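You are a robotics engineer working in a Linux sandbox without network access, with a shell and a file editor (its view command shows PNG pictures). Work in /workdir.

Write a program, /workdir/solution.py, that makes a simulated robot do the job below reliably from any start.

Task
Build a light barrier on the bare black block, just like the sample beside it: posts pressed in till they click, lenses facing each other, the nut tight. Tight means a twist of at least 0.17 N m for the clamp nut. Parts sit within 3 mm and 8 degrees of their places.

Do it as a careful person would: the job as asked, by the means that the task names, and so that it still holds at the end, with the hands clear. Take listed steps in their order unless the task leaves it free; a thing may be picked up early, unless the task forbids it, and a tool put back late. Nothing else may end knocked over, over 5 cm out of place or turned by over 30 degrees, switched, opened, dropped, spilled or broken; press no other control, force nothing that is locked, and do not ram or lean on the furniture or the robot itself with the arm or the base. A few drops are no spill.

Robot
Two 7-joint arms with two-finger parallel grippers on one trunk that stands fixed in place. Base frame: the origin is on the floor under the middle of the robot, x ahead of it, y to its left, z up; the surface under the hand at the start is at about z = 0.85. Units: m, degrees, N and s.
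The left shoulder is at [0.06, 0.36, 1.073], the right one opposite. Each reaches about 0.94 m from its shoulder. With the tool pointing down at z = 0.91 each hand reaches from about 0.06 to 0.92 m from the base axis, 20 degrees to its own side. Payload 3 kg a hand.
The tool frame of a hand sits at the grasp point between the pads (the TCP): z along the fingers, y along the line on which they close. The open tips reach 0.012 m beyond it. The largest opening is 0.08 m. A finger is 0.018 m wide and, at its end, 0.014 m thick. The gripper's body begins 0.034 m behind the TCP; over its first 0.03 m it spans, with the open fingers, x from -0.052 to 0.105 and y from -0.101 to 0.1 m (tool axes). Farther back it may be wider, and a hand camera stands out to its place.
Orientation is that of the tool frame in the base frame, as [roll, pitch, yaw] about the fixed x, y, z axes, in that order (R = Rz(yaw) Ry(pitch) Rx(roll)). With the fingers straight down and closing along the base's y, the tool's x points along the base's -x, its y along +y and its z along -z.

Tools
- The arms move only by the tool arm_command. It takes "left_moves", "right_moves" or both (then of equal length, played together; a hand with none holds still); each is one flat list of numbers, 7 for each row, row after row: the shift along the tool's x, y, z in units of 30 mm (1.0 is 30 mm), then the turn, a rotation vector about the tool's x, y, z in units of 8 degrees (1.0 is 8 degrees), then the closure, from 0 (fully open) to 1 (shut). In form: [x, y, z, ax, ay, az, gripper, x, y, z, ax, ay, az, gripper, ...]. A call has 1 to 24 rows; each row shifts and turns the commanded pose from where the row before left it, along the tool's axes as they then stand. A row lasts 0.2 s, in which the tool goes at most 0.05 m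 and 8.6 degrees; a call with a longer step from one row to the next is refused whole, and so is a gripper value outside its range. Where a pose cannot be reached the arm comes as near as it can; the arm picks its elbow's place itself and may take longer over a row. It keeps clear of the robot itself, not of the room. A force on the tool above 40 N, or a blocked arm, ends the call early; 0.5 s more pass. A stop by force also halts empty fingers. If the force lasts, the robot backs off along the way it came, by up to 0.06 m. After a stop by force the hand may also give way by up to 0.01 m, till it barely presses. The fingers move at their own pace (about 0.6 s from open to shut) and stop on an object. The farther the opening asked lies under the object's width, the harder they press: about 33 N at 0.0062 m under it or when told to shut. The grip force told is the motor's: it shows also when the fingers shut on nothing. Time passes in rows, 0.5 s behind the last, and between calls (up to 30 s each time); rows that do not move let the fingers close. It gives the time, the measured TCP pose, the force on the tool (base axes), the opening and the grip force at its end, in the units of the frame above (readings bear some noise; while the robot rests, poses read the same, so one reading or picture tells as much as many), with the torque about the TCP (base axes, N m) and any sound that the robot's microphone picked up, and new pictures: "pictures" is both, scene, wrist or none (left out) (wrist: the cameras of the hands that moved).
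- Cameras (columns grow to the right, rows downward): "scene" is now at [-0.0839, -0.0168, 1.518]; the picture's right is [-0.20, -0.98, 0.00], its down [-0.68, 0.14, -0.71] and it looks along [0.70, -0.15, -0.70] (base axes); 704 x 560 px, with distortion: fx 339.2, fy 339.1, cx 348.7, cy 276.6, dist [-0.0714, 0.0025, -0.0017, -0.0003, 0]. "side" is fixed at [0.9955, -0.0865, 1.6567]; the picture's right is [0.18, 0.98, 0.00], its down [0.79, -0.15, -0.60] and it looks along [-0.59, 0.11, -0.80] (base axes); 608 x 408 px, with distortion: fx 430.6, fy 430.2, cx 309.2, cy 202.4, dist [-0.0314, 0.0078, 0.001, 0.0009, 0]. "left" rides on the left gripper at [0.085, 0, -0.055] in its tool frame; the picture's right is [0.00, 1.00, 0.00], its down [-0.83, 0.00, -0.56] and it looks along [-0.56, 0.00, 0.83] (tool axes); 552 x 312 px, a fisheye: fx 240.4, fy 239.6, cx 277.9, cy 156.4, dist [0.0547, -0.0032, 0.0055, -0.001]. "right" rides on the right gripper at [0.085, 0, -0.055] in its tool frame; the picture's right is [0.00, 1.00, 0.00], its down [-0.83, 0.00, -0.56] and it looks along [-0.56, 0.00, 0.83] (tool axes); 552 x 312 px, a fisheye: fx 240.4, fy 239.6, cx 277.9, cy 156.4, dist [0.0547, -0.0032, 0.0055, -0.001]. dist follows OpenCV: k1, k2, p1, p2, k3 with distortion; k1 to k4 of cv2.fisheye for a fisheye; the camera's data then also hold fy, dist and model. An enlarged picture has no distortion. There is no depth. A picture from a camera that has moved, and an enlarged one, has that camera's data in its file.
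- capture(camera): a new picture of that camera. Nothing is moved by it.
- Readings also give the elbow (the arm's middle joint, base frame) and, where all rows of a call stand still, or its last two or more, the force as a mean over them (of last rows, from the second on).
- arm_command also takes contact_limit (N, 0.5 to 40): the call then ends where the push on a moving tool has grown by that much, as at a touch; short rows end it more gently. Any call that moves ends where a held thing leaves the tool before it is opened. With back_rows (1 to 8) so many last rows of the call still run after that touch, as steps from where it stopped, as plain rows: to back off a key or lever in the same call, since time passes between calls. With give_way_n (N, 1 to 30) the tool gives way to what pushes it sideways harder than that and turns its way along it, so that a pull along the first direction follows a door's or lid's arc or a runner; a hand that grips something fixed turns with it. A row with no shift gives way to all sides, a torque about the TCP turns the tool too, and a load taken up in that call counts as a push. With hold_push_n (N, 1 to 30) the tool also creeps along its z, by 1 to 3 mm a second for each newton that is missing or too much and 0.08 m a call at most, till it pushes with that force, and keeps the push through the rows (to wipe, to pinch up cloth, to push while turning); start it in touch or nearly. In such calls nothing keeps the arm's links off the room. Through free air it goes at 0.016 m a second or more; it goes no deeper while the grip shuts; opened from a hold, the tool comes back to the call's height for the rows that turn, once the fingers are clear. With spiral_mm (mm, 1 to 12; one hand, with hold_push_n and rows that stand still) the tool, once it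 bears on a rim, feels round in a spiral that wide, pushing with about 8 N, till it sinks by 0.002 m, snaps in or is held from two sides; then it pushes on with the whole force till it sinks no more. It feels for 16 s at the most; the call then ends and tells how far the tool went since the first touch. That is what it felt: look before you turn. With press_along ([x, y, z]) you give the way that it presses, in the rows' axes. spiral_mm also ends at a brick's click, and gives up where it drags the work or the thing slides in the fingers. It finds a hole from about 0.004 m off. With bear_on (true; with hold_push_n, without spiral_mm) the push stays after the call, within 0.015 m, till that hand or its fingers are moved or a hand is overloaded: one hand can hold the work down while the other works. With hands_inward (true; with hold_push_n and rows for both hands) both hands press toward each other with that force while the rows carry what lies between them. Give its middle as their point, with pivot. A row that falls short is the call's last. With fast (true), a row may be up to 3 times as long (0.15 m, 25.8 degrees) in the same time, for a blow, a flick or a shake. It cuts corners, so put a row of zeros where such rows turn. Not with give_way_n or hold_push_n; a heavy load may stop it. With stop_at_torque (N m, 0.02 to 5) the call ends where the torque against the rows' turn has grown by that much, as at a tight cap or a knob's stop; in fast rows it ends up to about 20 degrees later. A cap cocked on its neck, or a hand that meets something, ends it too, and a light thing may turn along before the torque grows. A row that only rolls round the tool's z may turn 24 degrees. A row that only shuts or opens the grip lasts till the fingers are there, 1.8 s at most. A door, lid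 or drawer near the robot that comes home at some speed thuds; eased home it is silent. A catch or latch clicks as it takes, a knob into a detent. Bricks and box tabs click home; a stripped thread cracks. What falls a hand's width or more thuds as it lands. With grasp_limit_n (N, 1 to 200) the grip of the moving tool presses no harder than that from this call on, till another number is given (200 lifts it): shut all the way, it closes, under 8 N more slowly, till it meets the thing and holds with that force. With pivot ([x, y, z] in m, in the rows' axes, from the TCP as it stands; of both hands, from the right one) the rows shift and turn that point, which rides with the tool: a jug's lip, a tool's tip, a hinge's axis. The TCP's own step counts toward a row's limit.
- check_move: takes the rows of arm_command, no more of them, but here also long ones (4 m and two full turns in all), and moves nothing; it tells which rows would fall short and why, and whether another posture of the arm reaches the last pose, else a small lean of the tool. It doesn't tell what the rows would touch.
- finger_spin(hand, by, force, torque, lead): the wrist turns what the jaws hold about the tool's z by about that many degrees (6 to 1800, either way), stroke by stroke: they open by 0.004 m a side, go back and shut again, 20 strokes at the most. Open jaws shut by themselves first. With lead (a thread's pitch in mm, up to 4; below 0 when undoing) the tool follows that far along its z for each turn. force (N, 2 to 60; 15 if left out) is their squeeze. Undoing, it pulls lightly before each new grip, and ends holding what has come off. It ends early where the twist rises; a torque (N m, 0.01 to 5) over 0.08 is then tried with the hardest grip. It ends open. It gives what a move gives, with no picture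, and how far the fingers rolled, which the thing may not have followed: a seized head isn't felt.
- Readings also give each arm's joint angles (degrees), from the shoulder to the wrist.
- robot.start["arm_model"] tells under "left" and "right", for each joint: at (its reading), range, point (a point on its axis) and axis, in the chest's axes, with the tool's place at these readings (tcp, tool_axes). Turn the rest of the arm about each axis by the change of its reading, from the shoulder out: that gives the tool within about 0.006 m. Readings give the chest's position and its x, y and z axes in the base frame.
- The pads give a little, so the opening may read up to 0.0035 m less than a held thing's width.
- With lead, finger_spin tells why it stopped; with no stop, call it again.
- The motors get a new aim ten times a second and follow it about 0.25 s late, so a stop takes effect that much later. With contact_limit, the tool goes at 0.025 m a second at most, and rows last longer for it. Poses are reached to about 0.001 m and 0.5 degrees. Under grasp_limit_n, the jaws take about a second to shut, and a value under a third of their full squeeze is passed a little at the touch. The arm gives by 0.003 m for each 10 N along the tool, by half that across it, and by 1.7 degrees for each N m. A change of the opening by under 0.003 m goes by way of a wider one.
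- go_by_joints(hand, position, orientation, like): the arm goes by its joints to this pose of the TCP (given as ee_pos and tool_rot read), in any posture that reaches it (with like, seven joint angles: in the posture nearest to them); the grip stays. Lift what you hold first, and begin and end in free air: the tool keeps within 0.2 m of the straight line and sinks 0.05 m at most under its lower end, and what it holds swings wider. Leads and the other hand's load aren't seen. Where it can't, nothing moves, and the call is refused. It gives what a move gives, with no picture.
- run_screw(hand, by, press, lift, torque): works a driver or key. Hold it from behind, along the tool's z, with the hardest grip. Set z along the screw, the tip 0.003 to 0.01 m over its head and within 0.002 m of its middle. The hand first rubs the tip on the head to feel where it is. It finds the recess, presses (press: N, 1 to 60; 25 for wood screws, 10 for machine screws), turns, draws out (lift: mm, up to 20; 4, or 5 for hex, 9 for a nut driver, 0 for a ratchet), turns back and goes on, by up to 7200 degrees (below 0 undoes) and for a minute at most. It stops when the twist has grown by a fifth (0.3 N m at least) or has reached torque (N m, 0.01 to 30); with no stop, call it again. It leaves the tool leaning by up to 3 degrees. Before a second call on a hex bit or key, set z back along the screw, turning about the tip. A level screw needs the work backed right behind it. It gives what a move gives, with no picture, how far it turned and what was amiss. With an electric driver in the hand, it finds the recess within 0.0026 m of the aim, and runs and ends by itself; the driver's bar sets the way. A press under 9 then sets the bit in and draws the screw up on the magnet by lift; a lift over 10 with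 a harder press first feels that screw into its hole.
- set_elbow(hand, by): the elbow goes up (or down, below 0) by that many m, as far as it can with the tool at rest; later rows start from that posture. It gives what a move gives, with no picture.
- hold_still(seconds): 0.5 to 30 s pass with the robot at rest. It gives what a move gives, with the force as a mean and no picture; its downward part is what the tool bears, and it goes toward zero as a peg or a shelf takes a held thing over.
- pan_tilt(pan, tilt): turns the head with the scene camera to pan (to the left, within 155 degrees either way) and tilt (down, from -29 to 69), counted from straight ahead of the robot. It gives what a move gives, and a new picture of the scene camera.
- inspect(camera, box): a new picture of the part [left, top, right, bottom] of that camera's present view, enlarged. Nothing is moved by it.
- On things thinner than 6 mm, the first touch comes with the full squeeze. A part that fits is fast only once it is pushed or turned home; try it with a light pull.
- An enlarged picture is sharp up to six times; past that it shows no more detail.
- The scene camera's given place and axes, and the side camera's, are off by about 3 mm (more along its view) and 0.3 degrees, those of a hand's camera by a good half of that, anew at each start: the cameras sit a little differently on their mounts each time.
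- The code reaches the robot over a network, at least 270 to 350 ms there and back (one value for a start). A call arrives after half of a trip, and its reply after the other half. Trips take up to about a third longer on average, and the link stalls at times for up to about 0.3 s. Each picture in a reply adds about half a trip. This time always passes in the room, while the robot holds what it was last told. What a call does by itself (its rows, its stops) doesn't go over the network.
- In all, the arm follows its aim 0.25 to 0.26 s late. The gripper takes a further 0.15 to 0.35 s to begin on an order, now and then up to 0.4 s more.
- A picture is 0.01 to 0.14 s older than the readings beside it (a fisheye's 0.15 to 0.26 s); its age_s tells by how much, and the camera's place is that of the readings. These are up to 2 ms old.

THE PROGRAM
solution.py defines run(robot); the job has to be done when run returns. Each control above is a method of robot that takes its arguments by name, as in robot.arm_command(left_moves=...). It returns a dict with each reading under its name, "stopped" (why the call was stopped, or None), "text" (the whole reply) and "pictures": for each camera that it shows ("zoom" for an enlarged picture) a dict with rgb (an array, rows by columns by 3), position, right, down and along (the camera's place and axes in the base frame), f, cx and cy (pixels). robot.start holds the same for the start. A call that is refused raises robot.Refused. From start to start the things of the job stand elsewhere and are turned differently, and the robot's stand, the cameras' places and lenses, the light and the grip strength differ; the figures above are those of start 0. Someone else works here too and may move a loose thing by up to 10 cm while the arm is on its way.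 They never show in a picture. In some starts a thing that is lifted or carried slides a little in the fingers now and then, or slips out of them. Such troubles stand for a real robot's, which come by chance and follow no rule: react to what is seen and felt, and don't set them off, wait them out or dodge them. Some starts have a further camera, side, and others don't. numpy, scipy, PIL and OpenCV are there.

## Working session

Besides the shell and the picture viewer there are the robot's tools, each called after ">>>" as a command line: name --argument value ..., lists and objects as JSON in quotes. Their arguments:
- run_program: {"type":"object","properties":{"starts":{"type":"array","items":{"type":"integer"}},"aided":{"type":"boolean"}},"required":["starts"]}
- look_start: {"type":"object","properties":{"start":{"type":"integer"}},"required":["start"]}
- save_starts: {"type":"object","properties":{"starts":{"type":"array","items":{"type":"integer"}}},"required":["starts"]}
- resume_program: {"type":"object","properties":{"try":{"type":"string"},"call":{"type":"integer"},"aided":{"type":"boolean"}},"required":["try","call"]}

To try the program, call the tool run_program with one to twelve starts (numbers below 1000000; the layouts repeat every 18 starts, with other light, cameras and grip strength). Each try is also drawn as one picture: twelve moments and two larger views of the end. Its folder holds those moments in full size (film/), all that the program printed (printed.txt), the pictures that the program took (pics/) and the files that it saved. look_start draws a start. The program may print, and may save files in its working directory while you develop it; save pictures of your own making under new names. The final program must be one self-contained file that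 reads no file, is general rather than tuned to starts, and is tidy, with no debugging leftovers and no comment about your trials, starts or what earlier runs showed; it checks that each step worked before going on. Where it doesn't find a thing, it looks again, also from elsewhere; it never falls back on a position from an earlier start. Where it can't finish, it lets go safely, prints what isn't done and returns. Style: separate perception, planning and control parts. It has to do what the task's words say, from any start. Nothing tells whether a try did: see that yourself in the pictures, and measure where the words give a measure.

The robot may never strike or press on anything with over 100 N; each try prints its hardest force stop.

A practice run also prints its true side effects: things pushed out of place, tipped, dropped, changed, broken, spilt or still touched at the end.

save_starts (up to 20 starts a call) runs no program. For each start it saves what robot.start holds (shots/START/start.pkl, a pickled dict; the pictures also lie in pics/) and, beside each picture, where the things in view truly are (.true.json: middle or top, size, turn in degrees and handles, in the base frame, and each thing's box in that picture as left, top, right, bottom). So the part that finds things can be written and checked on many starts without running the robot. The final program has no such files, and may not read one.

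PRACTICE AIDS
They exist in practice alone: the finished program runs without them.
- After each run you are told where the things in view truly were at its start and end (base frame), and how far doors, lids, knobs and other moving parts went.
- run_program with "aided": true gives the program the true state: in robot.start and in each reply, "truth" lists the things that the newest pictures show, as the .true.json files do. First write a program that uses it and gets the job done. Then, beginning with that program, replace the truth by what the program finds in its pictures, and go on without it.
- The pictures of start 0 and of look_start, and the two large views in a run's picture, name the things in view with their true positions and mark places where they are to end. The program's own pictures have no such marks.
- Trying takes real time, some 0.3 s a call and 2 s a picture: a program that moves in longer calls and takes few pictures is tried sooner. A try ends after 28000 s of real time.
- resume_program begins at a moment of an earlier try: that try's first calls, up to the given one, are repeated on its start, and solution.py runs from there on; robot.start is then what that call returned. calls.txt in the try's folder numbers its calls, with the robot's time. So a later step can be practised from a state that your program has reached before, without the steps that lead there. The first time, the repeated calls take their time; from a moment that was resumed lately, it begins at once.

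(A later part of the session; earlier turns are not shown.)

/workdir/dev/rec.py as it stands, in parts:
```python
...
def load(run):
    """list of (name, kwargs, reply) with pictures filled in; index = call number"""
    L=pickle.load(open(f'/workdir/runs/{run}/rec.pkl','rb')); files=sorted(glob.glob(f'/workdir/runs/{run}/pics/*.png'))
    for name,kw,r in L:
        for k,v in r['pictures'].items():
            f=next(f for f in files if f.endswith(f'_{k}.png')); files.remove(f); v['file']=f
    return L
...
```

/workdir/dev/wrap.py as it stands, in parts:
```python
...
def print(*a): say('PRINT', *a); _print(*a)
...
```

>>> run_program --starts '[180,181,182,183,184,185,186,187]' --aided true

```text
start 180: the program ran to its end; ended at 634 s after 329 calls; force stops 0; side effects: none; picture: runs/035_start180/film.png
truly, at the start (base frame, m): barrier block middle [0.491, 0.044, 0.884], turned -136.0 degrees; sender head middle [0.521, -0.072, 0.86], turned -3.0 degrees; receiver head middle [0.731, -0.104, 0.86], turned 8.0 degrees; fibre amplifier middle [0.297, 0.101, 0.859], turned -91.0 degrees; clamp strap middle [0.351, 0.044, 0.854], turned -20.0 degrees; acrylic post middle [0.607, -0.013, 0.888], turned -45.0 degrees; acrylic post middle [0.641, -0.046, 0.888], turned -45.0 degrees; clamp nut middle [0.453, -0.08, 0.857], turned -53.0 degrees; zero button middle [0.732, 0.308, 0.959], slid to -0.0 (shut 0.0, open 0.003); controller power switch middle [0.664, 0.382, 0.973], turned to 18.0 degrees (shut -18.0, open 18.0); bulb test button middle [0.778, 0.262, 0.959], slid to -0.0 (shut 0.0, open 0.003); seat cable plug middle [0.665, 0.266, 0.878], turned -45.0 degrees; holder cable plug middle [0.713, 0.218, 0.878], turned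 -45.0 degrees; gate cable plug middle [0.618, 0.314, 0.878], turned -45.0 degrees; post holder middle [0.624, -0.03, 0.86], turned -45.0 degrees; sample barrier middle [0.389, 0.215, 0.9], turned -58.0 degrees
truly, at the end (base frame, m): barrier block middle [0.491, 0.044, 0.884], turned -136.0 degrees; sender head middle [0.532, 0.053, 0.94], turned -136.0 degrees; receiver head middle [0.48, 0.002, 0.94], turned 44.0 degrees; fibre amplifier middle [0.496, 0.073, 0.887], turned -136.0 degrees; clamp strap middle [0.463, 0.042, 0.9], turned -135.0 degrees; acrylic post middle [0.477, 0.0, 0.909], turned -136.0 degrees; acrylic post middle [0.535, 0.056, 0.909], turned 44.0 degrees; clamp nut middle [0.466, 0.045, 0.912], turned -50.0 degrees; sample barrier middle [0.389, 0.215, 0.9], turned -58.0 degrees; controller power switch middle [0.664, 0.382, 0.973], turned to 18.0 degrees (shut -18.0, open 18.0); gate cable plug middle [0.618, 0.314, 0.878], turned -45.0 degrees; zero button middle [0.732, 0.308, 0.959], slid to -0.0 (shut 0.0, open 0.003); seat cable plug middle [0.665, 0.266, 0.878], turned -45.0 degrees
truly, parts that move: zero button slides from 0 (shut) to 3 (open) mm: -0 at the start, -0 to -0 on the way, -0 at the end; controller power switch turns from -18 (shut) to 18 (open) degrees: 18 at the start, 18 to 18 on the way, 18 at the end; bulb test button slides from 0 (shut) to 3 (open) mm: -0 at the start, -0 to -0 on the way, -0 at the end; sprung fixture plate slides from 0 (shut) to 4 (open) mm: -0 at the start, -0 to -0 on the way, -0 at the end
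Trying again: the sender head is not where it was.
The light barrier is built.
t 633.4 calls 329

start 181: the program ran to its end; ended at 648 s after 354 calls; force stops 0; side effects: none; picture: runs/035_start181/film.png
truly, at the start (base frame, m): barrier block middle [0.512, 0.095, 0.884], turned -46.0 degrees; sender head middle [0.372, 0.059, 0.86], turned -31.0 degrees; receiver head middle [0.617, 0.017, 0.86], turned 53.0 degrees; fibre amplifier middle [0.391, 0.144, 0.859], turned -169.0 degrees; clamp strap middle [0.683, -0.108, 0.854], turned 94.0 degrees; acrylic post middle [0.694, 0.039, 0.888], turned -28.0 degrees; acrylic post middle [0.737, 0.016, 0.888], turned -28.0 degrees; clamp nut middle [0.572, -0.034, 0.857], turned -136.0 degrees; controller power switch middle [0.699, 0.417, 0.973], turned to 18.0 degrees (shut -18.0, open 18.0); zero button middle [0.767, 0.343, 0.959], slid to -0.0 (shut 0.0, open 0.003); bulb test button middle [0.813, 0.297, 0.959], slid to -0.0 (shut 0.0, open 0.003); seat cable plug middle [0.701, 0.302, 0.878], turned -45.0 degrees; gate cable plug middle [0.653, 0.349, 0.878], turned -45.0 degrees; holder cable plug middle [0.748, 0.254, 0.878], turned -45.0 degrees; sample barrier middle [0.457, 0.263, 0.9], turned -22.0 degrees; post holder middle [0.715, 0.028, 0.86], turned -28.0 degrees
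truly, at the end (base frame, m): barrier block middle [0.512, 0.095, 0.884], turned -47.0 degrees; sender head middle [0.503, 0.136, 0.94], turned -46.0 degrees; receiver head middle [0.553, 0.083, 0.94], turned 133.0 degrees; fibre amplifier middle [0.481, 0.1, 0.887], turned -47.0 degrees; clamp strap middle [0.513, 0.067, 0.9], turned -47.0 degrees; acrylic post middle [0.5, 0.139, 0.909], turned -47.0 degrees; acrylic post middle [0.555, 0.081, 0.909], turned -47.0 degrees; clamp nut middle [0.51, 0.07, 0.912], turned -154.0 degrees; sample barrier middle [0.457, 0.263, 0.9], turned -22.0 degrees; controller power switch middle [0.699, 0.417, 0.973], turned to 18.0 degrees (shut -18.0, open 18.0); gate cable plug middle [0.653, 0.349, 0.878], turned -45.0 degrees
truly, parts that move: controller power switch turns from -18 (shut) to 18 (open) degrees: 18 at the start, 18 to 18 on the way, 18 at the end; zero button slides from 0 (shut) to 3 (open) mm: -0 at the start, -0 to -0 on the way, -0 at the end; bulb test button slides from 0 (shut) to 3 (open) mm: -0 at the start, -0 to -0 on the way, -0 at the end
The light barrier is built.
t 647.9 calls 354

start 182: the program ran to its end; ended at 698 s after 348 calls; force stops 0; side effects: none; picture: runs/035_start182/film.png
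truly, at the start (base frame, m): barrier block middle [0.496, 0.136, 0.884], turned -50.0 degrees; sender head middle [0.403, -0.027, 0.86], turned -175.0 degrees; receiver head middle [0.441, 0.078, 0.86], turned -106.0 degrees; fibre amplifier middle [0.302, 0.062, 0.859], turned 132.0 degrees; clamp strap middle [0.471, -0.04, 0.854], turned -140.0 degrees; acrylic post middle [0.618, 0.068, 0.888], turned -50.0 degrees; acrylic post middle [0.648, 0.031, 0.888], turned -50.0 degrees; clamp nut middle [0.541, 0.029, 0.857], turned -124.0 degrees; controller power switch middle [0.629, 0.417, 0.973], turned to 18.0 degrees (shut -18.0, open 18.0); zero button middle [0.696, 0.343, 0.959], slid to -0.0 (shut 0.0, open 0.003); gate cable plug middle [0.582, 0.349, 0.878], turned -45.0 degrees; bulb test button middle [0.742, 0.297, 0.959], slid to -0.0 (shut 0.0, open 0.003); seat cable plug middle [0.63, 0.301, 0.878], turned -45.0 degrees; holder cable plug middle [0.678, 0.254, 0.878], turned -45.0 degrees; sample barrier middle [0.363, 0.234, 0.9], turned -21.0 degrees; post holder middle [0.633, 0.05, 0.86], turned -50.0 degrees
truly, at the end (base frame, m): barrier block middle [0.496, 0.136, 0.884], turned -50.0 degrees; sender head middle [0.489, 0.178, 0.94], turned -50.0 degrees; receiver head middle [0.536, 0.122, 0.94], turned 130.0 degrees; fibre amplifier middle [0.467, 0.143, 0.887], turned -51.0 degrees; clamp strap middle [0.495, 0.108, 0.9], turned -50.0 degrees; acrylic post middle [0.487, 0.181, 0.909], turned -49.0 degrees; acrylic post middle [0.538, 0.119, 0.909], turned -50.0 degrees; clamp nut middle [0.493, 0.111, 0.912], turned -131.0 degrees; controller power switch middle [0.629, 0.417, 0.973], turned to 18.0 degrees (shut -18.0, open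 18.0); sample barrier middle [0.363, 0.234, 0.9], turned -21.0 degrees; gate cable plug middle [0.582, 0.349, 0.878], turned -45.0 degrees; zero button middle [0.696, 0.343, 0.959], slid to -0.0 (shut 0.0, open 0.003); seat cable plug middle [0.63, 0.301, 0.878], turned -45.0 degrees; bulb test button middle [0.742, 0.297, 0.959], slid to -0.0 (shut 0.0, open 0.003)
truly, parts that move: controller power switch turns from -18 (shut) to 18 (open) degrees: 18 at the start, 18 to 18 on the way, 18 at the end; zero button slides from 0 (shut) to 3 (open) mm: -0 at the start, -0 to -0 on the way, -0 at the end; bulb test button slides from 0 (shut) to 3 (open) mm: -0 at the start, -0 to -0 on the way, -0 at the end
The light barrier is built.
t 697.1 calls 348

start 183: the program ran to its end; ended at 619 s after 355 calls; force stops 0; side effects: none; picture: runs/035_start183/film.png
truly, at the start (base frame, m): barrier block middle [0.565, 0.08, 0.884], turned 149.0 degrees; sender head middle [0.731, -0.115, 0.86], turned -90.0 degrees; receiver head middle [0.667, -0.194, 0.86], turned 42.0 degrees; fibre amplifier middle [0.562, -0.153, 0.859], turned 110.0 degrees; clamp strap middle [0.395, 0.031, 0.854], turned 17.0 degrees; acrylic post middle [0.601, -0.043, 0.888], turned -46.0 degrees; acrylic post middle [0.634, -0.077, 0.888], turned -46.0 degrees; clamp nut middle [0.514, -0.014, 0.857], turned -82.0 degrees; sample barrier middle [0.461, 0.205, 0.9], turned -53.0 degrees; controller power switch middle [0.699, 0.346, 0.973], turned to 18.0 degrees (shut -18.0, open 18.0); gate cable plug middle [0.653, 0.279, 0.878], turned -45.0 degrees; zero button middle [0.767, 0.273, 0.959], slid to -0.0 (shut 0.0, open 0.003); seat cable plug middle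 [0.701, 0.231, 0.878], turned -45.0 degrees; post holder middle [0.617, -0.06, 0.86], turned -46.0 degrees; bulb test button middle [0.813, 0.227, 0.959], slid to -0.0 (shut 0.0, open 0.003); holder cable plug middle [0.748, 0.183, 0.878], turned -45.0 degrees
truly, at the end (base frame, m): barrier block middle [0.565, 0.08, 0.884], turned 149.0 degrees; sender head middle [0.585, 0.042, 0.94], turned 149.0 degrees; receiver head middle [0.522, 0.08, 0.94], turned -31.0 degrees; fibre amplifier middle [0.595, 0.082, 0.887], turned 149.0 degrees; clamp strap middle [0.557, 0.106, 0.9], turned 150.0 degrees; acrylic post middle [0.519, 0.082, 0.909], turned -31.0 degrees; acrylic post middle [0.587, 0.04, 0.909], turned -31.0 degrees; clamp nut middle [0.56, 0.104, 0.912], turned -92.0 degrees; sample barrier middle [0.461, 0.205, 0.9], turned -53.0 degrees; controller power switch middle [0.699, 0.346, 0.973], turned to 18.0 degrees (shut -18.0, open 18.0); gate cable plug middle [0.653, 0.279, 0.878], turned -45.0 degrees
truly, parts that move: controller power switch turns from -18 (shut) to 18 (open) degrees: 18 at the start, 18 to 18 on the way, 18 at the end; zero button slides from 0 (shut) to 3 (open) mm: -0 at the start, -0 to -0 on the way, -0 at the end; bulb test button slides from 0 (shut) to 3 (open) mm: -0 at the start, -0 to -0 on the way, -0 at the end; sprung fixture plate slides from 0 (shut) to 4 (open) mm: -0 at the start, -0 to -0 on the way, -0 at the end
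The light barrier is built.
t 618.6 calls 355

start 184: the program ran to its end; ended at 707 s after 402 calls; force stops 0; side effects: none; picture: runs/035_start184/film.png
truly, at the start (base frame, m): barrier block middle [0.629, 0.042, 0.884], turned -43.0 degrees; sender head middle [0.669, -0.109, 0.86], turned 103.0 degrees; receiver head middle [0.633, -0.071, 0.86], turned -102.0 degrees; fibre amplifier middle [0.554, -0.023, 0.859], turned -58.0 degrees; clamp strap middle [0.777, -0.146, 0.854], turned 134.0 degrees; acrylic post middle [0.761, -0.062, 0.888], turned -45.0 degrees; acrylic post middle [0.795, -0.096, 0.888], turned -45.0 degrees; clamp nut middle [0.492, -0.037, 0.857], turned -17.0 degrees; controller power switch middle [0.77, 0.346, 0.973], turned to 18.0 degrees (shut -18.0, open 18.0); zero button middle [0.838, 0.273, 0.959], slid to -0.0 (shut 0.0, open 0.003); gate cable plug middle [0.724, 0.279, 0.878], turned -45.0 degrees; seat cable plug middle [0.771, 0.231, 0.878], turned -45.0 degrees; sample barrier middle [0.477, 0.125, 0.9], turned -38.0 degrees; bulb test button middle [0.884, 0.227, 0.959], slid to -0.0 (shut 0.0, open 0.003); holder cable plug middle [0.819, 0.183, 0.878], turned -45.0 degrees; post holder middle [0.778, -0.079, 0.86], turned -45.0 degrees
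truly, at the end (base frame, m): barrier block middle [0.629, 0.042, 0.884], turned -43.0 degrees; sender head middle [0.617, 0.083, 0.94], turned -44.0 degrees; receiver head middle [0.671, 0.033, 0.94], turned 137.0 degrees; fibre amplifier middle [0.598, 0.045, 0.887], turned -43.0 degrees; clamp strap middle [0.631, 0.014, 0.9], turned -44.0 degrees; acrylic post middle [0.615, 0.085, 0.909], turned -43.0 degrees; acrylic post middle [0.673, 0.03, 0.909], turned -44.0 degrees; clamp nut middle [0.629, 0.017, 0.912], turned 54.0 degrees; sample barrier middle [0.477, 0.125, 0.9], turned -38.0 degrees
truly, parts that move: controller power switch turns from -18 (shut) to 18 (open) degrees: 18 at the start, 18 to 18 on the way, 18 at the end; zero button slides from 0 (shut) to 3 (open) mm: -0 at the start, -0 to -0 on the way, -0 at the end; bulb test button slides from 0 (shut) to 3 (open) mm: -0 at the start, -0 to -0 on the way, -0 at the end; sprung fixture plate slides from 0 (shut) to 4 (open) mm: -0 at the start, -0 to -0 on the way, -0 at the end
Trying again: the clamp nut slipped out of the fingers.
The light barrier is built.
t 706.8 calls 402

start 185: the program ran to its end; ended at 913 s after 501 calls; force stops 0; side effects: none; picture: runs/035_start185/film.png
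truly, at the start (base frame, m): barrier block middle [0.535, 0.15, 0.884], turned -52.0 degrees; sender head middle [0.407, 0.031, 0.86], turned -29.0 degrees; receiver head middle [0.437, 0.074, 0.86], turned -18.0 degrees; fibre amplifier middle [0.324, 0.134, 0.859], turned -58.0 degrees; clamp strap middle [0.294, 0.185, 0.854], turned 36.0 degrees; acrylic post middle [0.652, 0.049, 0.888], turned -21.0 degrees; acrylic post middle [0.696, 0.032, 0.888], turned -21.0 degrees; clamp nut middle [0.489, -0.018, 0.857], turned -177.0 degrees; controller power switch middle [0.664, 0.452, 0.973], turned to 18.0 degrees (shut -18.0, open 18.0); zero button middle [0.732, 0.378, 0.959], slid to -0.0 (shut 0.0, open 0.003); gate cable plug middle [0.618, 0.384, 0.878], turned -45.0 degrees; bulb test button middle [0.778, 0.332, 0.959], slid to -0.0 (shut 0.0, open 0.003); seat cable plug middle [0.665, 0.337, 0.878], turned -45.0 degrees; holder cable plug middle [0.713, 0.289, 0.878], turned -45.0 degrees; sample barrier middle [0.394, 0.26, 0.9], turned -37.0 degrees; post holder middle [0.674, 0.041, 0.86], turned -21.0 degrees
truly, at the end (base frame, m): barrier block middle [0.535, 0.151, 0.884], turned -52.0 degrees; sender head middle [0.53, 0.193, 0.94], turned -51.0 degrees; receiver head middle [0.575, 0.136, 0.94], turned 129.0 degrees; fibre amplifier middle [0.506, 0.158, 0.887], turned -52.0 degrees; clamp strap middle [0.534, 0.123, 0.9], turned -51.0 degrees; acrylic post middle [0.577, 0.133, 0.909], turned -51.0 degrees; acrylic post middle [0.528, 0.196, 0.909], turned -51.0 degrees; clamp nut middle [0.532, 0.126, 0.912], turned 177.0 degrees; sample barrier middle [0.394, 0.26, 0.9], turned -37.0 degrees; controller power switch middle [0.664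, 0.452, 0.973], turned to 18.0 degrees (shut -18.0, open 18.0); gate cable plug middle [0.618, 0.384, 0.878], turned -45.0 degrees; seat cable plug middle [0.665, 0.337, 0.878], turned -45.0 degrees; zero button middle [0.732, 0.378, 0.959], slid to -0.0 (shut 0.0, open 0.003)
truly, parts that move: controller power switch turns from -18 (shut) to 18 (open) degrees: 18 at the start, 18 to 18 on the way, 18 at the end; zero button slides from 0 (shut) to 3 (open) mm: -0 at the start, -0 to -0 on the way, -0 at the end; bulb test button slides from 0 (shut) to 3 (open) mm: -0 at the start, -0 to -0 on the way, -0 at the end
The light barrier is built.
t 912.9 calls 501

start 186: the program ran to its end; ended at 788 s after 394 calls; force stops 0; side effects: none; picture: runs/035_start186/film.png
truly, at the start (base frame, m): barrier block middle [0.677, 0.075, 0.884], turned -54.0 degrees; sender head middle [0.701, -0.083, 0.86], turned -69.0 degrees; receiver head middle [0.851, -0.073, 0.86], turned 9.0 degrees; fibre amplifier middle [0.485, -0.001, 0.859], turned 110.0 degrees; clamp strap middle [0.659, -0.143, 0.854], turned 164.0 degrees; acrylic post middle [0.735, -0.038, 0.888], turned -48.0 degrees; acrylic post middle [0.767, -0.074, 0.888], turned -48.0 degrees; clamp nut middle [0.629, -0.031, 0.857], turned 173.0 degrees; controller power switch middle [0.806, 0.381, 0.973], turned to 18.0 degrees (shut -18.0, open 18.0); gate cable plug middle [0.759, 0.314, 0.878], turned -45.0 degrees; zero button middle [0.873, 0.308, 0.959], slid to -0.0 (shut 0.0, open 0.003); seat cable plug middle [0.807, 0.266, 0.878], turned -45.0 degrees; sample barrier middle [0.552, 0.049, 0.9], turned -45.0 degrees; bulb test button middle [0.919, 0.262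, 0.959], slid to -0.0 (shut 0.0, open 0.003); holder cable plug middle [0.855, 0.218, 0.878], turned -45.0 degrees; post holder middle [0.751, -0.056, 0.86], turned -48.0 degrees
truly, at the end (base frame, m): barrier block middle [0.676, 0.075, 0.884], turned -55.0 degrees; sender head middle [0.673, 0.117, 0.94], turned -55.0 degrees; receiver head middle [0.715, 0.057, 0.94], turned 125.0 degrees; fibre amplifier middle [0.647, 0.085, 0.887], turned -55.0 degrees; clamp strap middle [0.673, 0.048, 0.9], turned -55.0 degrees; acrylic post middle [0.671, 0.12, 0.909], turned -55.0 degrees; acrylic post middle [0.717, 0.054, 0.909], turned -55.0 degrees; clamp nut middle [0.671, 0.05, 0.912], turned -180.0 degrees
truly, parts that move: controller power switch turns from -18 (shut) to 18 (open) degrees: 18 at the start, 18 to 18 on the way, 18 at the end; zero button slides from 0 (shut) to 3 (open) mm: -0 at the start, -0 to -0 on the way, -0 at the end; bulb test button slides from 0 (shut) to 3 (open) mm: -0 at the start, -0 to -0 on the way, -0 at the end; sprung fixture plate slides from 0 (shut) to 4 (open) mm: -0 at the start, -0 to -0 on the way, -0 at the end
Trying again: the amplifier is not where it was.
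The light barrier is built.
t 787.7 calls 394

start 187: the program ran to its end; ended at 737 s after 385 calls; force stops 0; side effects: none; picture: runs/035_start187/film.png
truly, at the start (base frame, m): barrier block middle [0.703, 0.102, 0.884], turned -49.0 degrees; sender head middle [0.855, -0.048, 0.86], turned -126.0 degrees; receiver head middle [0.801, -0.157, 0.86], turned -99.0 degrees; fibre amplifier middle [0.581, -0.073, 0.859], turned 169.0 degrees; clamp strap middle [0.533, 0.027, 0.854], turned -154.0 degrees; acrylic post middle [0.692, -0.094, 0.888], turned -15.0 degrees; acrylic post middle [0.739, -0.107, 0.888], turned -15.0 degrees; clamp nut middle [0.644, 0.032, 0.857], turned 144.0 degrees; sample barrier middle [0.522, 0.193, 0.9], turned -22.0 degrees; post holder middle [0.715, -0.1, 0.86], turned -15.0 degrees; controller power switch middle [0.806, 0.381, 0.973], turned to 18.0 degrees (shut -18.0, open 18.0); gate cable plug middle [0.759, 0.314, 0.878], turned -45.0 degrees; seat cable plug middle [0.807, 0.266, 0.878], turned -45.0 degrees; zero button middle [0.873, 0.308, 0.959], slid to -0.0 (shut 0.0, open 0.003); holder cable plug middle [0.855, 0.218, 0.878], turned -45.0 degrees
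truly, at the end (base frame, m): barrier block middle [0.701, 0.1, 0.884], turned -51.0 degrees; sender head middle [0.695, 0.142, 0.94], turned -51.0 degrees; receiver head middle [0.741, 0.085, 0.94], turned 129.0 degrees; fibre amplifier middle [0.672, 0.107, 0.887], turned -51.0 degrees; clamp strap middle [0.7, 0.073, 0.9], turned -51.0 degrees; acrylic post middle [0.693, 0.145, 0.909], turned -51.0 degrees; acrylic post middle [0.743, 0.082, 0.909], turned -51.0 degrees; clamp nut middle [0.698, 0.075, 0.912], turned 149.0 degrees; sample barrier middle [0.522, 0.193, 0.9], turned -22.0 degrees
truly, parts that move: controller power switch turns from -18 (shut) to 18 (open) degrees: 18 at the start, 18 to 18 on the way, 18 at the end; zero button slides from 0 (shut) to 3 (open) mm: -0 at the start, -0 to -0 on the way, -0 at the end; bulb test button slides from 0 (shut) to 3 (open) mm: -0 at the start, -0 to -0 on the way, -0 at the end; sprung fixture plate slides from 0 (shut) to 4 (open) mm: -0 at the start, -0 to -0 on the way, -0 at the end
The light barrier is built.
t 736.9 calls 385
```

```bash
cd /workdir && python3 dev/ev.py 035; grep -l "pop" runs/035*/log.txt
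```

```text
035_start180 |ampR p28.3 |strR p45.8 |nutR p61.0 |posR #203 off(0.5,-14.7,t0) pS28.0 |posR #225 off(0.8,-15.9,t0) pS27.9 |senR #243 <recheck the sender head is not where it was> |senR l-22 p79.7 |recR p80.1 T28:0 T28:1 T28:1 The light barrier is built.
035_start181 |ampL p28.1 #70 off(1.8,0.1,t0) |strR p46.2 |nutR p61.0 |posR #211 off(0.2,-15.8,t0) pS28.2 |posR #236 off(0.9,-15.9,t0) pS27.8 |senR p80.0 |recR rel |recR p80.2 T28:1 T28:1 The light barrier is built.
035_start182 |ampL p28.1 |strL p46.0 |nutL p61.1 |posR #215 off(1.7,-15.3,t0) pS28.1 |posL #233 off(0.4,-15.3,t0) pS28.0 |senL p80.0 |recR l15 p87.5 p80.1 T28:1 T28:0 T28:0 T25:1 The light barrier is built.
035_start183 |ampR p28.0 |strR p45.8 |nutR p61.4 |posR #235 off(2.1,-14.4,t0) pS28.1 |posR #252 off(0.8,-16.4,t0) pS28.2 |senR p87.5 p80.6 |recR p79.9 T28:1 T28:0 T28:1 The light barrier is built.
035_start184 |ampR l-22 p29.2 |strR p46.2 |nutR #120 DROP #120 <insert the clamp nut slipped out of the fingers> |nutR l22 t55 rel #149 off(10.3,2.0,t106) |nutR l-28 t22 p61.2 |posR #278 off(1.3,-17.7,t0) pS27.8 |posR #304 off(1.4,-16.3,t0) pS28.0 |senR p80.9 |recR p80.5 T28:0 T28:1 T28:1 The light barrier is built.
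035_start185 |ampR p28.3 |strR p45.8 |nutR p61.2 |posL #224 off(1.3,-17.4,t0) pS28.0 |posL #246 off(1.6,-14.2,t0) pS28.2 |senL p80.2 |senL l1 t49 rel #305 off(0.9,-0.2,t50) |senL l-43 t22 rel #323 off(0.1,-0.1,t25) |senL p79.9 |senL l19 t43 rel #379 off(3.5,-5.4,t62) |senL l-43 t22 rel #401 off(0.5,-0.3,t25) |senL p79.9 |recL p80.2 T28:1 T28:1 The light barrier is built.
035_start186 |ampR l8 rel |ampL t12 #75 <recheck the amplifier is not where it was> |ampL t12 #94 off(0.8,-0.1,t12) p30.5 |strR p46.0 |nutR l8 p60.6 |posR #262 off(0.3,-16.9,t0) pS28.0 |posR #288 off(3.0,-14.1,t0) pS28.0 |senR p79.9 |recR l15 p80.0 T28:1 T28:1 The light barrier is built.
035_start187 |ampR p28.3 #76 off(1.4,0.3,t1) |strR p46.1 |nutL p60.8 |posL #228 off(1.2,-13.9,t0) pS28.0 |posR l15 #247 off(1.4,-14.8,t0) pS27.6 |senR l-29 rel #275 off(0.4,0.8,t3) |senL l-8 p80.0 |recR rel |recL p80.1 T28:1 T28:1 The light barrier is built.
```

View /workdir/runs/035_start187/film.png

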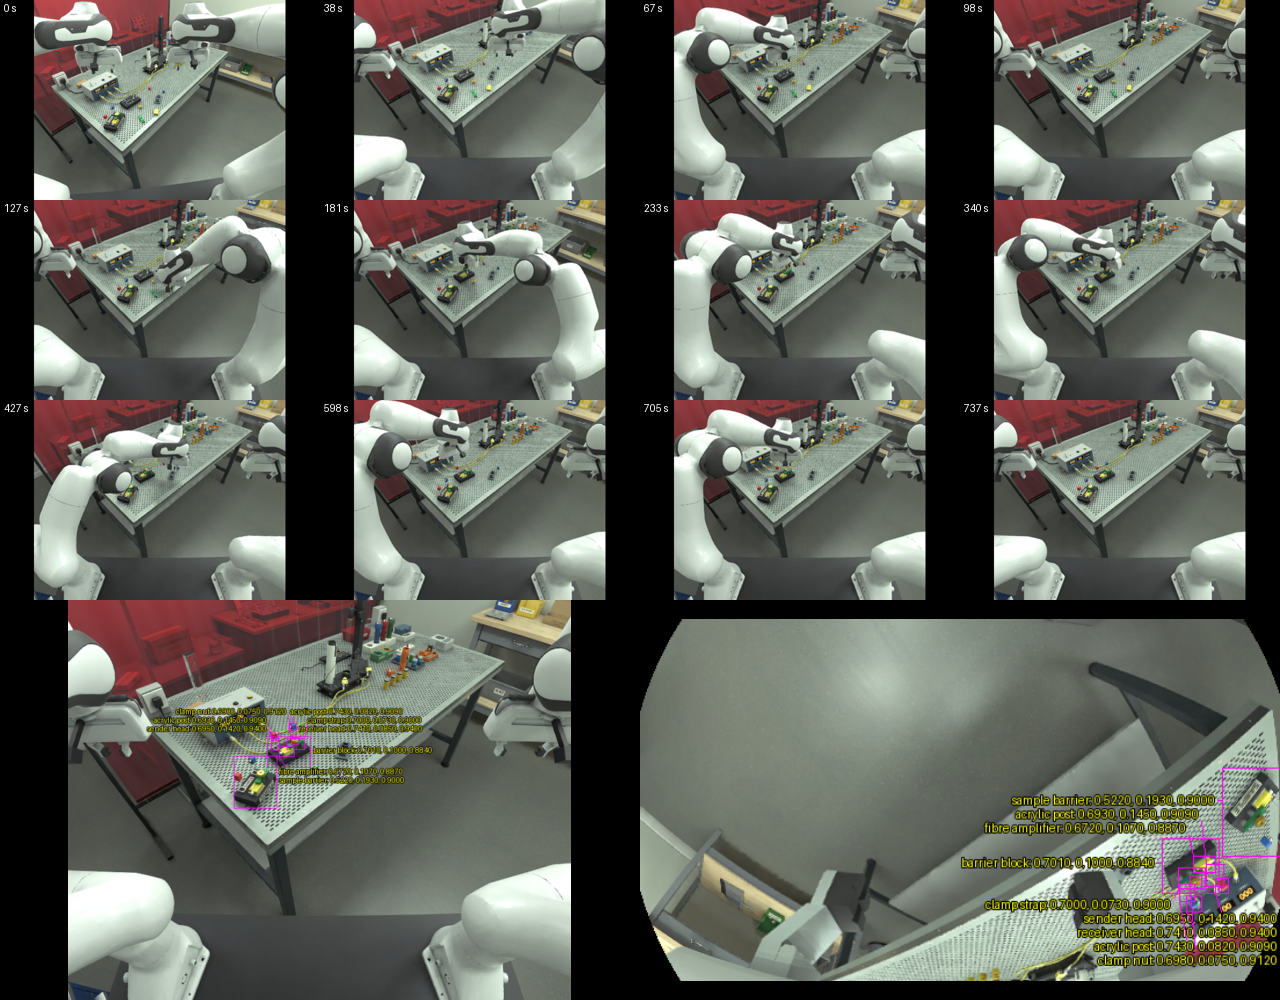

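```bash
cd /workdir && awk '{ n=substr($2,2)+0; if (n>=255 && n<=440) print }' runs/035_start185/log.txt | cut -c1-200
```

```text
 454.0 #255 locate_part red n2 0.87 tilt 0
 454.0 #255 examine_part red face 0 tilt 0 err [-0.1  0.5  0. ] 0.2
 454.0 #255 plan_step sender head left cost 2.5 lean 0 tilt 0 at [ 0.  0. 23.] 
 459.8 #258 fit_part red [-0.2 -0.  -0.   0.2  0.   0. ] 1.00 err [-0.2  0.5  0. ] 0.5
 462.7 #260 fit_part red [-0.1 -0.  -0.  -0.  -0.   0. ] 1.00 err [-0.3  0.4  0. ] 0.5
 469.7 #266 pick done
 475.0 #269 fit_block [ 0.5 -0.  -0.   0.1  0.   0. ] 1.00 n54 err [ 0.1 -0.4  0. ] 0.6
 475.0 #270 fit_held red [-0.2 -0.1  0.3 -0.   0.1  0. ] 0.90 err [-0.5  0.6 -0.4] 0.6
 475.0 #270 examine_load w15.3 true-off [-0.6  0.8 -0.1] 0.6
 477.7 #272 fit_held red [ 0.1  0.2  0.2  0.   0.5 -0.1] 0.98 err [-0.4  0.5 -0.2] 0.4
 477.7 #272 examine_load w15.3 true-off [-0.4  0.2 -0. ] 0.4
 485.2 #277 press (10,) snap False z 80.2
 485.2 #278 fit_held red [-0.1 -0.2  0.1 -0.1  0.3  0.1] 0.90 err [-0.4 -0.1  0. ] 0.5
 485.2 #278 examine_load w15.3 true-off [-0.2  0.1  0.2] 0.4
 488.9 #280 insert done
 496.4 #285 locate_part red n2 0.97 tilt 1
 503.1 #287 locate_part red n3 0.57 tilt 85
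 511.9 #290 locate_part red n3 0.72 tilt 76
 511.9 #290 examine_part red face 1 tilt 76 err [-0.1  0.1 -0. ] 0.8
 511.9 #291 fit_block [ 0.1  0.1  0.  -0.   0.   0. ] 1.00 n67 err [ 0.3 -0.4  0. ] 0.5
 511.9 #291 plan_step sender head left cost 18.1 lean 1 tilt 49 at [ 3.5 15.9 12. ] RELAY
 530.3 #295 fit_part red [-0.2 -0.1 -0.   0.1 -0.   0. ] 0.80 err [-0.3 -0.  -0. ] 0.8
 532.9 #297 fit_part red [-0.2 -0.5 -0.  -0.2 -0.   0. ] 0.78 err [-0.5 -0.5 -0. ] 0.7
 539.0 #302 pick done
 545.7 #305 fit_held red [-0.8  0.1 -1.5  0.1 -1.8 -0. ] 0.77 err [ 0.8 -0.4 -0.2] 0.3 tilt 50
 545.7 #305 examine_load w21.8 true-off [ 0.8 -0.4 -0.2] 0.3 tilt 50
 550.8 #308 set_down done
 559.7 #313 locate_part red n2 0.97 tilt 89
 559.7 #313 examine_part red face 2 tilt 90 err [-1.   0.4  0. ] 0.6 tilt 90
 559.7 #313 plan_step sender head left cost 17.9 lean -43 tilt 22 at [  3.5 -10.4  12. ] RELAY
 573.6 #316 fit_part red [ 0.  -0.4  0.   0.3 -0.  -0. ] 0.90 err [-0.9  0.   0. ] 0.8 tilt 90
 576.4 #318 fit_part red [ 0.1  0.   0.   0.1 -0.  -0. ] 1.00 err [-0.8  0.1  0. ] 0.9 tilt 90
 579.5 #320 pick done
 585.6 #323 fit_held red [ 0.3 -0.1 -0.   0.  -0.3  0. ] 1.00 err [-0.2  0.1 -0.2] 0.1 tilt 25
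 585.6 #323 examine_load w22.3 true-off [-0.  -0.1 -0.1] 0.1 tilt 25
 590.6 #326 set_down done
 598.9 #331 locate_part red n2 0.88 tilt 180
 606.7 #334 locate_part red n3 0.86 tilt 180
 606.7 #334 examine_part red face 0 tilt 0 err [-0.1  0.5  0. ] 0.3
 606.7 #334 plan_step sender head left cost 2.6 lean 0 tilt 0 at [ 0.  0. 23.] 
 613.1 #337 fit_part red [ 0.3  0.1  0.  -0.1  0.   0. ] 1.00 err [0.2 0.6 0. ] 0.1
 615.8 #339 fit_part red [-0.2  0.   0.  -0.2  0.   0. ] 1.00 err [0.1 0.6 0. ] -0.1
 618.7 #341 pick done
 624.6 #344 fit_block [-0.5  0.  -0.   0.1 -0.   0. ] 1.00 n53 err [-0.  0.  0.] 0.6
 624.6 #345 fit_held red [ 0.2 -0.1 -0.  -0.   0.6  0. ] 0.92 err [-0.4  0.6  0.4] 0.3
 624.6 #345 examine_load w15.3 true-off [-0.1  0.5  0.4] 0.3
 627.4 #347 fit_held red [ 0.3  0.1 -0.2  0.   0.7 -0.1] 0.93 err [-0.5  0.1 -0.7] 0.3
 627.4 #347 examine_load w15.3 true-off [-0.3 -0.3 -0.9] 0.3
 635.8 #353 press (10,) snap False z 79.9
 635.8 #354 fit_held red [ 0.5  0.1 -0.1  0.   0.9 -0.1] 0.92 err [-0.4  0.1 -0.1] 0.4
 635.8 #354 examine_load w15.3 true-off [-0.1 -0.6 -0.1] 0.4
 639.9 #356 insert done
 646.8 #361 locate_part red n2 1.00 tilt 1
 653.5 #363 locate_part red n3 0.59 tilt 93
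 662.4 #366 locate_part red n3 0.64 tilt 80
 662.4 #366 examine_part red face 1 tilt 80 err [0.2 0.3 0.8] 0.9
 662.4 #367 fit_block [ 0.1 -0.2  0.  -0.1  0.   0. ] 1.00 n66 err [-0.1 -0.2  0. ] 0.5
 662.4 #367 plan_step sender head left cost 17.3 lean 19 tilt 43 at [ 3.5 16.9 12. ] RELAY
 681.1 #371 fit_part red [ 1.2  0.5  0.   0.2 -0.  -0. ] 0.85 err [1.4 0.9 0.8] 1.2
 683.7 #373 fit_part red [ 3.2  2.3  0.  -0.2 -0.  -0. ] 0.67 err [4.6 3.2 0.8] 0.9
 687.7 #376 pick done
 694.8 #379 fit_held red [ 0.2  0.2 -0.5  0.1 -0.2 -0. ] 0.70 err [ 3.3 -1.7 -5. ] 0.3 tilt 62
 694.8 #379 examine_load w22.0 true-off [ 3.  -1.8 -5.4] 0.3 tilt 62
 700.2 #382 set_down done
 709.0 #387 locate_part red n2 0.94 tilt 91
 709.0 #387 examine_part red face 2 tilt 90 err [-0.9  0.4  0. ] -0.1 tilt 90
 709.0 #387 plan_step sender head left cost 17.8 lean -43 tilt 22 at [  3.5 -10.4  12. ] RELAY
 722.6 #390 fit_part red [ 0.2 -0.   0.   0.1 -0.  -0. ] 0.93 err [-0.7  0.4  0. ] -0.0 tilt 90
 725.4 #392 fit_part red [ 0.1 -0.3  0.   0.2 -0.  -0. ] 1.00 err [-0.5  0.1  0. ] 0.2 tilt 90
 732.6 #398 pick done
 738.5 #401 fit_held red [ 0.4 -0.3 -0.1  0.1 -0.7 -0. ] 1.00 err [-0.  -0.4 -0.2] 0.3 tilt 25
 738.5 #401 examine_load w22.6 true-off [ 0.4 -0.3 -0.3] 0.4 tilt 25
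 743.4 #404 set_down done
 751.8 #409 locate_part red n2 0.86 tilt 179
 760.0 #412 locate_part red n3 0.83 tilt 179
 760.0 #412 examine_part red face 0 tilt 0 err [-0.1  0.1  0. ] 0.4
 760.0 #412 plan_step sender head left cost 2.6 lean 0 tilt 0 at [ 0.  0. 23.] 
 766.0 #415 fit_part red [-0.1  0.  -0.  -0.4 -0.   0. ] 1.00 err [-0.3  0.1  0. ] 0.0
 768.6 #417 fit_part red [ 0.7  0.4 -0.   0.2  0.   0. ] 1.00 err [0.4 0.5 0. ] 0.2
 774.4 #422 settle left [-0.5 -0.4  1. ] 0.2
 775.8 #423 pick done
 781.4 #426 fit_block [-0.   0.1 -0.   0.  -0.   0. ] 1.00 n53 err [-0.1 -0.2  0. ] 0.6
 781.4 #427 fit_held red [-0.8 -0.4 -0.4 -0.  -0.2  0.1] 0.97 err [-0.1  0.3 -0.2] 0.0
 781.4 #427 examine_load w15.4 true-off [-0.3  1.2 -0.6] 0.0
 784.0 #429 fit_held red [-0.2 -0.2 -0.1 -0.   0.2  0.1] 0.95 err [-0.1  0.1 -0. ] -0.2
 784.0 #429 examine_load w15.4 true-off [-0.1  0.4 -0.1] -0.2
 792.5 #435 press (10,) snap False z 79.9
 792.5 #436 fit_held red [-0.2 -0.1 -0.2  0.   0.2 -0. ] 0.93 err [-0.6 -0.   0.1] -0.2
 792.5 #436 examine_load w15.4 true-off [-0.6  0.1 -0.1] -0.2
 796.7 #438 insert done
```

```bash
cd /workdir && sed -n 486,645p src/b_see.py; cat dev/rec.py; cat dev/replay.py
```

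```text
RANDOM = np.random.default_rng(0)


def on_block(point, block, inset=0):
    return np.all(np.abs(carry(inv(block), point)[:2]) < BLOCK[1, :2] - inset)


def level_at(picture, pixel, blocks):
    """The height of what a pixel shows: the top of one of the blocks, or else the table."""
    point = picture.on_level(pixel, TABLE + BLOCK[1, 2])
    return point[2] if any(on_block(point, block) for block in blocks) else TABLE


def match_blob(picture, part, extents, level):
    """The upright pose, on this level, whose outline reaches as far each way as a blob, and the misfit."""
    height = level + part.centre[2]
    place = picture.on_level(2 * COMPASS.T @ extents / len(COMPASS), height)
    best = (None, np.inf)
    for yaw in np.arange(0, part.period, 3.0):
        gaps = extents - (picture.project(carry(frame(*place[:2], level, yaw), part.corners)) @ COMPASS.T).max(0)
        shift = 2 * COMPASS.T @ gaps / len(COMPASS)
        misfit = np.sqrt(np.mean((gaps - COMPASS @ shift) ** 2)) / picture.scale(place)
        if misfit < best[1]:
            best = (frame(*picture.on_level(picture.project(place) + shift, height)[:2], level, yaw), misfit)
    return best


@dataclass
class Sighting:
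    picture: Picture
    extents: np.ndarray     # how far the part's blob reaches each way of the compass
    pose: np.ndarray        # where the part would stand if it stood upright


def find_part(picture, part, near, reach, blocks, taken, ruled_out):
    """A sighting of a part within `reach` of the point `near`, or None.

    It may lie as high as `near` or on one of the `blocks`, but not within the convex bodies in
    `taken`, nor by the points in `ruled_out`.
    """
    scale = picture.scale(near)
    mask = cv2.morphologyEx(picture.mask(part.colour), cv2.MORPH_CLOSE, disc(1.5 * scale))
    mask *= 1 - picture.cover(taken, 1 + 1.5 * scale)
    if part in (AMPLIFIER, NUT):    # the cables are yellow too, but thin
        mask *= cv2.dilate(cv2.morphologyEx(mask, cv2.MORPH_OPEN, disc(7 * scale)), disc(4 * scale))
    longest, thinnest = 2 * norm(part.corners - part.centre, axis=1).max(), np.ptp(part.corners, axis=0).min()
    best = (None, 5.0)
    for contour in cv2.findContours(mask, cv2.RETR_EXTERNAL, cv2.CHAIN_APPROX_NONE)[0]:
        blob = contour[:, 0]
        if len(blob) < 30 * scale or not picture.shows(blob, 0).all():
            continue
        extents = (blob @ COMPASS.T).max(0) + 0.3
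        for level in {level_at(picture, blob.mean(0), blocks), max(near[2] - part.centre[2], TABLE)}:
            pose, misfit = match_blob(picture, part, extents, level)
            widths = (extents + np.roll(extents, len(COMPASS) // 2)) / picture.scale(part.middle(pose))
            distance = norm(pose[:2, 3] - near[:2])
            if (0.6 * longest < widths.max() < 1.35 * longest and widths.min() > 0.7 * thinnest and distance < reach
                    and norm(ruled_out[:, :2] - pose[:2, 3], axis=1).min(initial=99) > 35
                    and misfit + distance / 250 < best[1]):
                best = (Sighting(picture, extents, pose), misfit + distance / 250)
    return best[0]


def climb(score, poses, shift, turn, hops=(), brood=40):
    """Tries random small moves, and the given hops, on each pose and keeps the best.

    Returns the poses and their scores, the best first.
    """
    sizes = RANDOM.uniform(0.1, 1, (len(poses) * brood, 1))
    shifts, turns = sizes * RANDOM.normal(size=(2, len(sizes), 3))
    moves = frames(shifts * shift, Rotation.from_rotvec(turns * turn, degrees=True)).reshape(-1, brood, 4, 4)
    moves[:, :len(hops) + 1] = [np.eye(4), *hops]
    trials = poses[:, None] @ moves
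    scores = score(trials.reshape(-1, 4, 4)).reshape(-1, brood)
    order = np.argsort(-scores.max(1))
    return trials[order, scores.argmax(1)[order]], scores.max(1)[order]


def pixels_for(picture, poses, points):
    """The pixels of a thing's points, for each of many poses of it."""
    seen = (inv(picture.camera) @ poses).astype(np.float32)
    return picture.pixels(np.float32(points) @ seen[:, :3, :3].transpose(0, 2, 1) + seen[:, None, :3, 3])


def triangulate(sightings, part):
    """The point where the lines of sight to a part's blobs meet."""
    system, wanted = 1e-3 * np.eye(3), 1e-3 * part.middle(sightings[-1].pose)
    for sighting in sightings:
        ray = part.middle(sighting.pose) - sighting.picture.eye
        across = np.eye(3) - np.outer(ray, ray) / (ray @ ray)
        system, wanted = system + across, wanted + across @ sighting.picture.eye
    return np.linalg.solve(system, wanted)


def locate_part(sightings, part):
    """Fits a part, but for the symmetry of its outline, to two or more sightings."""
    pictures = [sighting.picture for sighting in sightings]
    middle = triangulate(sightings, part)

    def score(poses):
        total = 0
        for sighting in sightings:
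            extents = (pixels_for(sighting.picture, poses, part.coloured - part.centre) @ COMPASS.T).max(1)
            gaps = (sighting.extents - extents) / sighting.picture.scale(middle)
            total = total - (np.log1p(gaps ** 2) * np.where(gaps > 0, 1, 0.5)).mean(1)
        return total

    flat = [frame(*middle, yaw) @ face for face in FACES for yaw in range(0, 180, 6)]
    poses = np.concatenate([flat, frames([middle] * 1500, Rotation.from_quat(RANDOM.normal(size=(1500, 4))))])
    poses, _ = climb(score, poses, 1.5, 0, brood=8)
    for count, shift, turn in ((120, 1.5, 5), (60, 1.5, 8), (30, 1, 6), (30, 1, 4)) + ((10, 0.5, 3),) * 4:
        poses, _ = climb(score, poses[:count], shift, turn)
    fits = [fit_part(pictures, part, pose @ frame(*-part.centre), ANY_WAY) for pose in poses[:3]]
    return max(fits, key=lambda fit: fit.share)


def mark_evidence(picture, part, pose, radius):
    """1 where a round mark shows at this pose, -1 where the face is bare there, 0 where it is out of sight."""
    sight = carry(inv(pose), picture.eye)
    spot = np.concatenate([ring(0, 0, 0, share * radius, 12) for share in (0.3, 0.6)])
    inside, outside = (picture.project(carry(pose, points)) for points in (spot, ring(0, 0, 0, radius + 1.5)))
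    coloured = picture.mask(part.colour)
    face = outside[sample(coloured, outside) > 0.9]
    if len(face) < 5 or sample(picture.hidden, inside).any():
        return 0.0
    light = picture.tone('light')
    odd = (sample(coloured, inside) < 0.5) | (np.abs(sample(light, inside) / np.median(sample(light, face)) - 1) > 0.17)
    return float(np.clip((odd.mean() - 0.45) / 0.3, -1, 1) * np.clip((sight[2] / norm(sight) - 0.15) / 0.15, 0, 1))


def support_evidence(part, pose):
    """Speaks for a pose that rests on the table or at the level of the block, and against one under the table."""
    height = carry(pose, part.hull)[:, 2].min() - TABLE
    return -2 if height < -2.5 else int(min(abs(height), abs(height - BLOCK[1, 2])) < 2)


def turn_by_marks(pictures, part, poses):
    """Of several poses with the same outline, the one that the part's marks show, or None."""
    evidence = [support_evidence(part, pose) + sum(mark_evidence(picture, part, pose @ mark, radius)
                                                   for picture in pictures for mark, radius in part.marks)
                for pose in poses]
    second, best = np.argsort(evidence)[-2:]
    return poses[best] if evidence[best] - evidence[second] > 0.9 else None


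def orient_part(pictures, part, pose):
    """The whole pose of a part whose outline has been fitted, or None. The strap has no upper side."""
    twins = [twin for twin in part.look_alikes(pose) if part is not STRAP or twin[2, 2] >= 0]
    pose = turn_by_marks(pictures, part, twins)
    return None if pose is None else part.settled(pose)


# ---- Finding a clear post by its faint edges ------------------------------------------------

POST_MAY_SHOW = 45          # the least score that is worth a closer look
POST_SHOWS = 100            # the least score, from near by, of a post that is really there
POST_EDGES = np.concatenate([edges_of(column(0, 0, 26, 11.6, 15.6, -26)), edges_of(column(0, 0, 35, 7.6, 7.6, 26))])
POST_HOPS = [frame(yaw=90), frame(roll=180), frame(yaw=90, roll=180), *(frame(z=z) for z in (-18, -9, 9, 18)),
             frame(x=12), frame(x=-12), frame(y=16), frame(y=-16)]

import sys,pickle,glob,json,cv2,numpy as np
def load(run):
    """list of (name, kwargs, reply) with pictures filled in; index = call number"""
    L=pickle.load(open(f'/workdir/runs/{run}/rec.pkl','rb')); files=sorted(glob.glob(f'/workdir/runs/{run}/pics/*.png'))
    for name,kw,r in L:
        for k,v in r['pictures'].items():
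            f=next(f for f in files if f.endswith(f'_{k}.png')); files.remove(f); v['file']=f
    return L
def fill(r):
    for v in r['pictures'].values():
        if 'rgb' not in v: v['rgb']=cv2.imread(v['file'])[...,::-1].copy()
    return r
if __name__=='__main__':
    L=load(sys.argv[1])
    if sys.argv[2]=='pic':
        from mont import mont
        mont([next(iter(L[int(i)][2]['pictures'].values()))['file'] for i in sys.argv[4:]],'/workdir/pics/a.png',int(sys.argv[3]),1600)
    else:
        for i in range(int(sys.argv[2]),min(int(sys.argv[3])+1,len(L))):
            n,kw,r=L[i]; s=next((k[:-6] for k in kw if k.endswith('_moves')),None)
            if s: print(i,len(kw[s+'_moves'])//7,{k:v for k,v in kw.items() if 'moves' not in k},r['t'],r[s+'_ee_pos'],r[s+'_tool_rot'],r[s+'_ft_force'],r[s+'_grip_width'],r[s+'_joint angles'],[l[:260] for l in r['text'].split('\n') if not l.startswith(('t:','left_','right_','chest','head pan'))])
            else: print(i,n,kw)
"""replay.py RUN_startS [upto]: runs the run's own solution.py on its record; dumps worlds and post views to dump/RUN.pkl"""
import sys,pickle,os,copy,numpy as np
from rec import load,fill
run=sys.argv[1]; upto=int(sys.argv[2]) if len(sys.argv)>2 else 10**6
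L=load(run); G={'__name__':'sol'}
import types; m=types.ModuleType('sol'); sys.modules['sol']=m; G=m.__dict__
exec(open(f'/workdir/runs/{run}/solution.py').read(),G); G['REPLAY']=True
class End(BaseException): pass
class Fake:
    class Refused(Exception): pass
    def __init__(s): s.start=fill(L[0][2]); s.i=0
    def __getattr__(s,name):
        def g(**kw):
            s.i+=1
            if s.i>=len(L) or s.i>upto: raise End
            if L[s.i][0]!=name: print('diverged at',s.i); raise End
            return fill(copy.deepcopy(L[s.i][2]))
        return g
F=Fake(); D=[]
def wd(w): return dict(block=w.block,sample=w.sample,holder=w.holder,design=[(p.name,s) for p,s in w.design],mounted=[(p.name,s) for p,s in w.mounted],loose={p.name:s for p,s in w.loose.items()},stocked=list(w.stocked),clutter=w.clutter,bare_table=w.bare_table)
S=[None]
_i=G['Scout'].__init__
def init(s,*a): _i(s,*a); S[0]=s
G['Scout'].__init__=init
_lp=G['locate_post']
def lp(pictures,near,reach,*a,**k):
    r=_lp(pictures,near,reach,*a,**k)
    idx=[i for i in range(F.i+1) if L[i][0]=='inspect'][-len(pictures):]
    D.append(dict(kind='post',call=F.i,idx=idx,near=near,reach=reach,pose=r[0],score=r[1],world=wd(S[0].world),cams=[p.camera for p in pictures],
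        hidden=[np.packbits(p.hidden>0) for p in pictures],white=np.median(S[0].hands[L[idx[-1]][1]['camera']].camera.whites,0))); return r
G['locate_post']=lp
_ps=G['plan_step']
def ps(part,sources,seat,world,sc):
    D.append(dict(kind='plan',call=F.i,part=part.name,sources=sources,seat=seat,world=wd(world),side_costs=sc)); return _ps(part,sources,seat,world,sc)
G['plan_step']=ps
try: G['run'](F)
except End: pass
os.makedirs('dump',exist_ok=True); pickle.dump(D,open(f'dump/{run}.pkl','wb')); print(run,len(D),'to',F.i)
```

```bash
cd /workdir/dev && python3 rec.py 035_start185 280 291 | cut -c1-220; python3 - <<'EOF'
from rec import load
L=load('035_start185')
print([i for i in range(280,292) if L[i][0]=='inspect'], [i for i in range(356,368) if L[i][0]=='inspect'])
EOF
```

```text
280 3 {} 488.9 [0.5269, 0.195, 0.9836] [-180.0, -0.3, 128.4] [0.3, -0.6, 0.5] 0.0274 [15.0, -2.1, 4.5, 135.0, 0.1, 47.4, -32.2] ["left joints allow a turn about the tool's z of: [170.0, -150.0]"]
281 2 {} 490.4 [0.5252, 0.1949, 1.0562] [-180.0, 0.4, 128.4] [-0.3, 0.9, -0.4] 0.0274 [15.0, -8.5, 4.4, 130.6, 1.0, 57.5, -32.8] ["left joints allow a turn about the tool's z of: [180.0, -150.0]"]
282 1 {} 492.3 [0.525, 0.1949, 1.0562] [-180.0, 0.3, 128.4] [-0.4, 0.8, -0.2] 0.0795 [15.0, -8.4, 4.4, 130.6, 1.0, 57.5, -32.8] ["left joints allow a turn about the tool's z of: [180.0, -150.0]"]
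283 inspect {'camera': 'left', 'box': [164, 8, 396, 239]}
284 12 {} 496.4 [0.5269, 0.1953, 1.0167] [179.8, 0.0, 38.4] [-0.1, -0.8, 0.2] 0.0795 [19.5, -5.2, -0.1, 133.2, 0.1, 51.8, -122.3] ["left joints allow a turn about the tool's z of: [80.0, -240.0]"]
285 inspect {'camera': 'left', 'box': [189, 61, 365, 237]}
286 23 {} 503.1 [0.5263, 0.197, 1.0168] [-179.9, 0.2, -141.3] [0.3, 0.7, 0.0] 0.0795 [11.1, -5.5, 8.1, 133.5, 0.9, 51.7, 57.3] ["left joints allow a turn about the tool's z of: [260.0, -60.0]"]
287 inspect {'camera': 'left', 'box': [188, 62, 363, 237]}
288 24 {} 509.9 [0.5279, 0.1944, 1.0177] [179.8, 0.2, 26.4] [0.0, 0.5, -0.8] 0.0795 [18.8, -5.0, 0.6, 132.8, 0.4, 52.2, -134.4] ["left joints allow a turn about the tool's z of: [70.0, -250.0]"]
289 6 {} 511.9 [0.5274, 0.1953, 1.0164] [179.7, -0.3, -21.4] [-0.1, -0.2, -0.5] 0.0795 [20.7, -5.2, -1.3, 133.3, 0.2, 51.6, -182.2] ["left joints allow a turn about the tool's z of: [20.0, -300.0]"]
290 inspect {'camera': 'left', 'box': [188, 62, 364, 238]}
291 inspect {'camera': 'left', 'box': [233, 0, 415, 182]}
[283, 285, 287, 290, 291] [359, 361, 363, 366, 367]
```

```bash
cd /workdir/dev && python3 rec.py 035_start185 pic 4 283 285 287 290 359 361 363 366
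```

```text
(no output)
```

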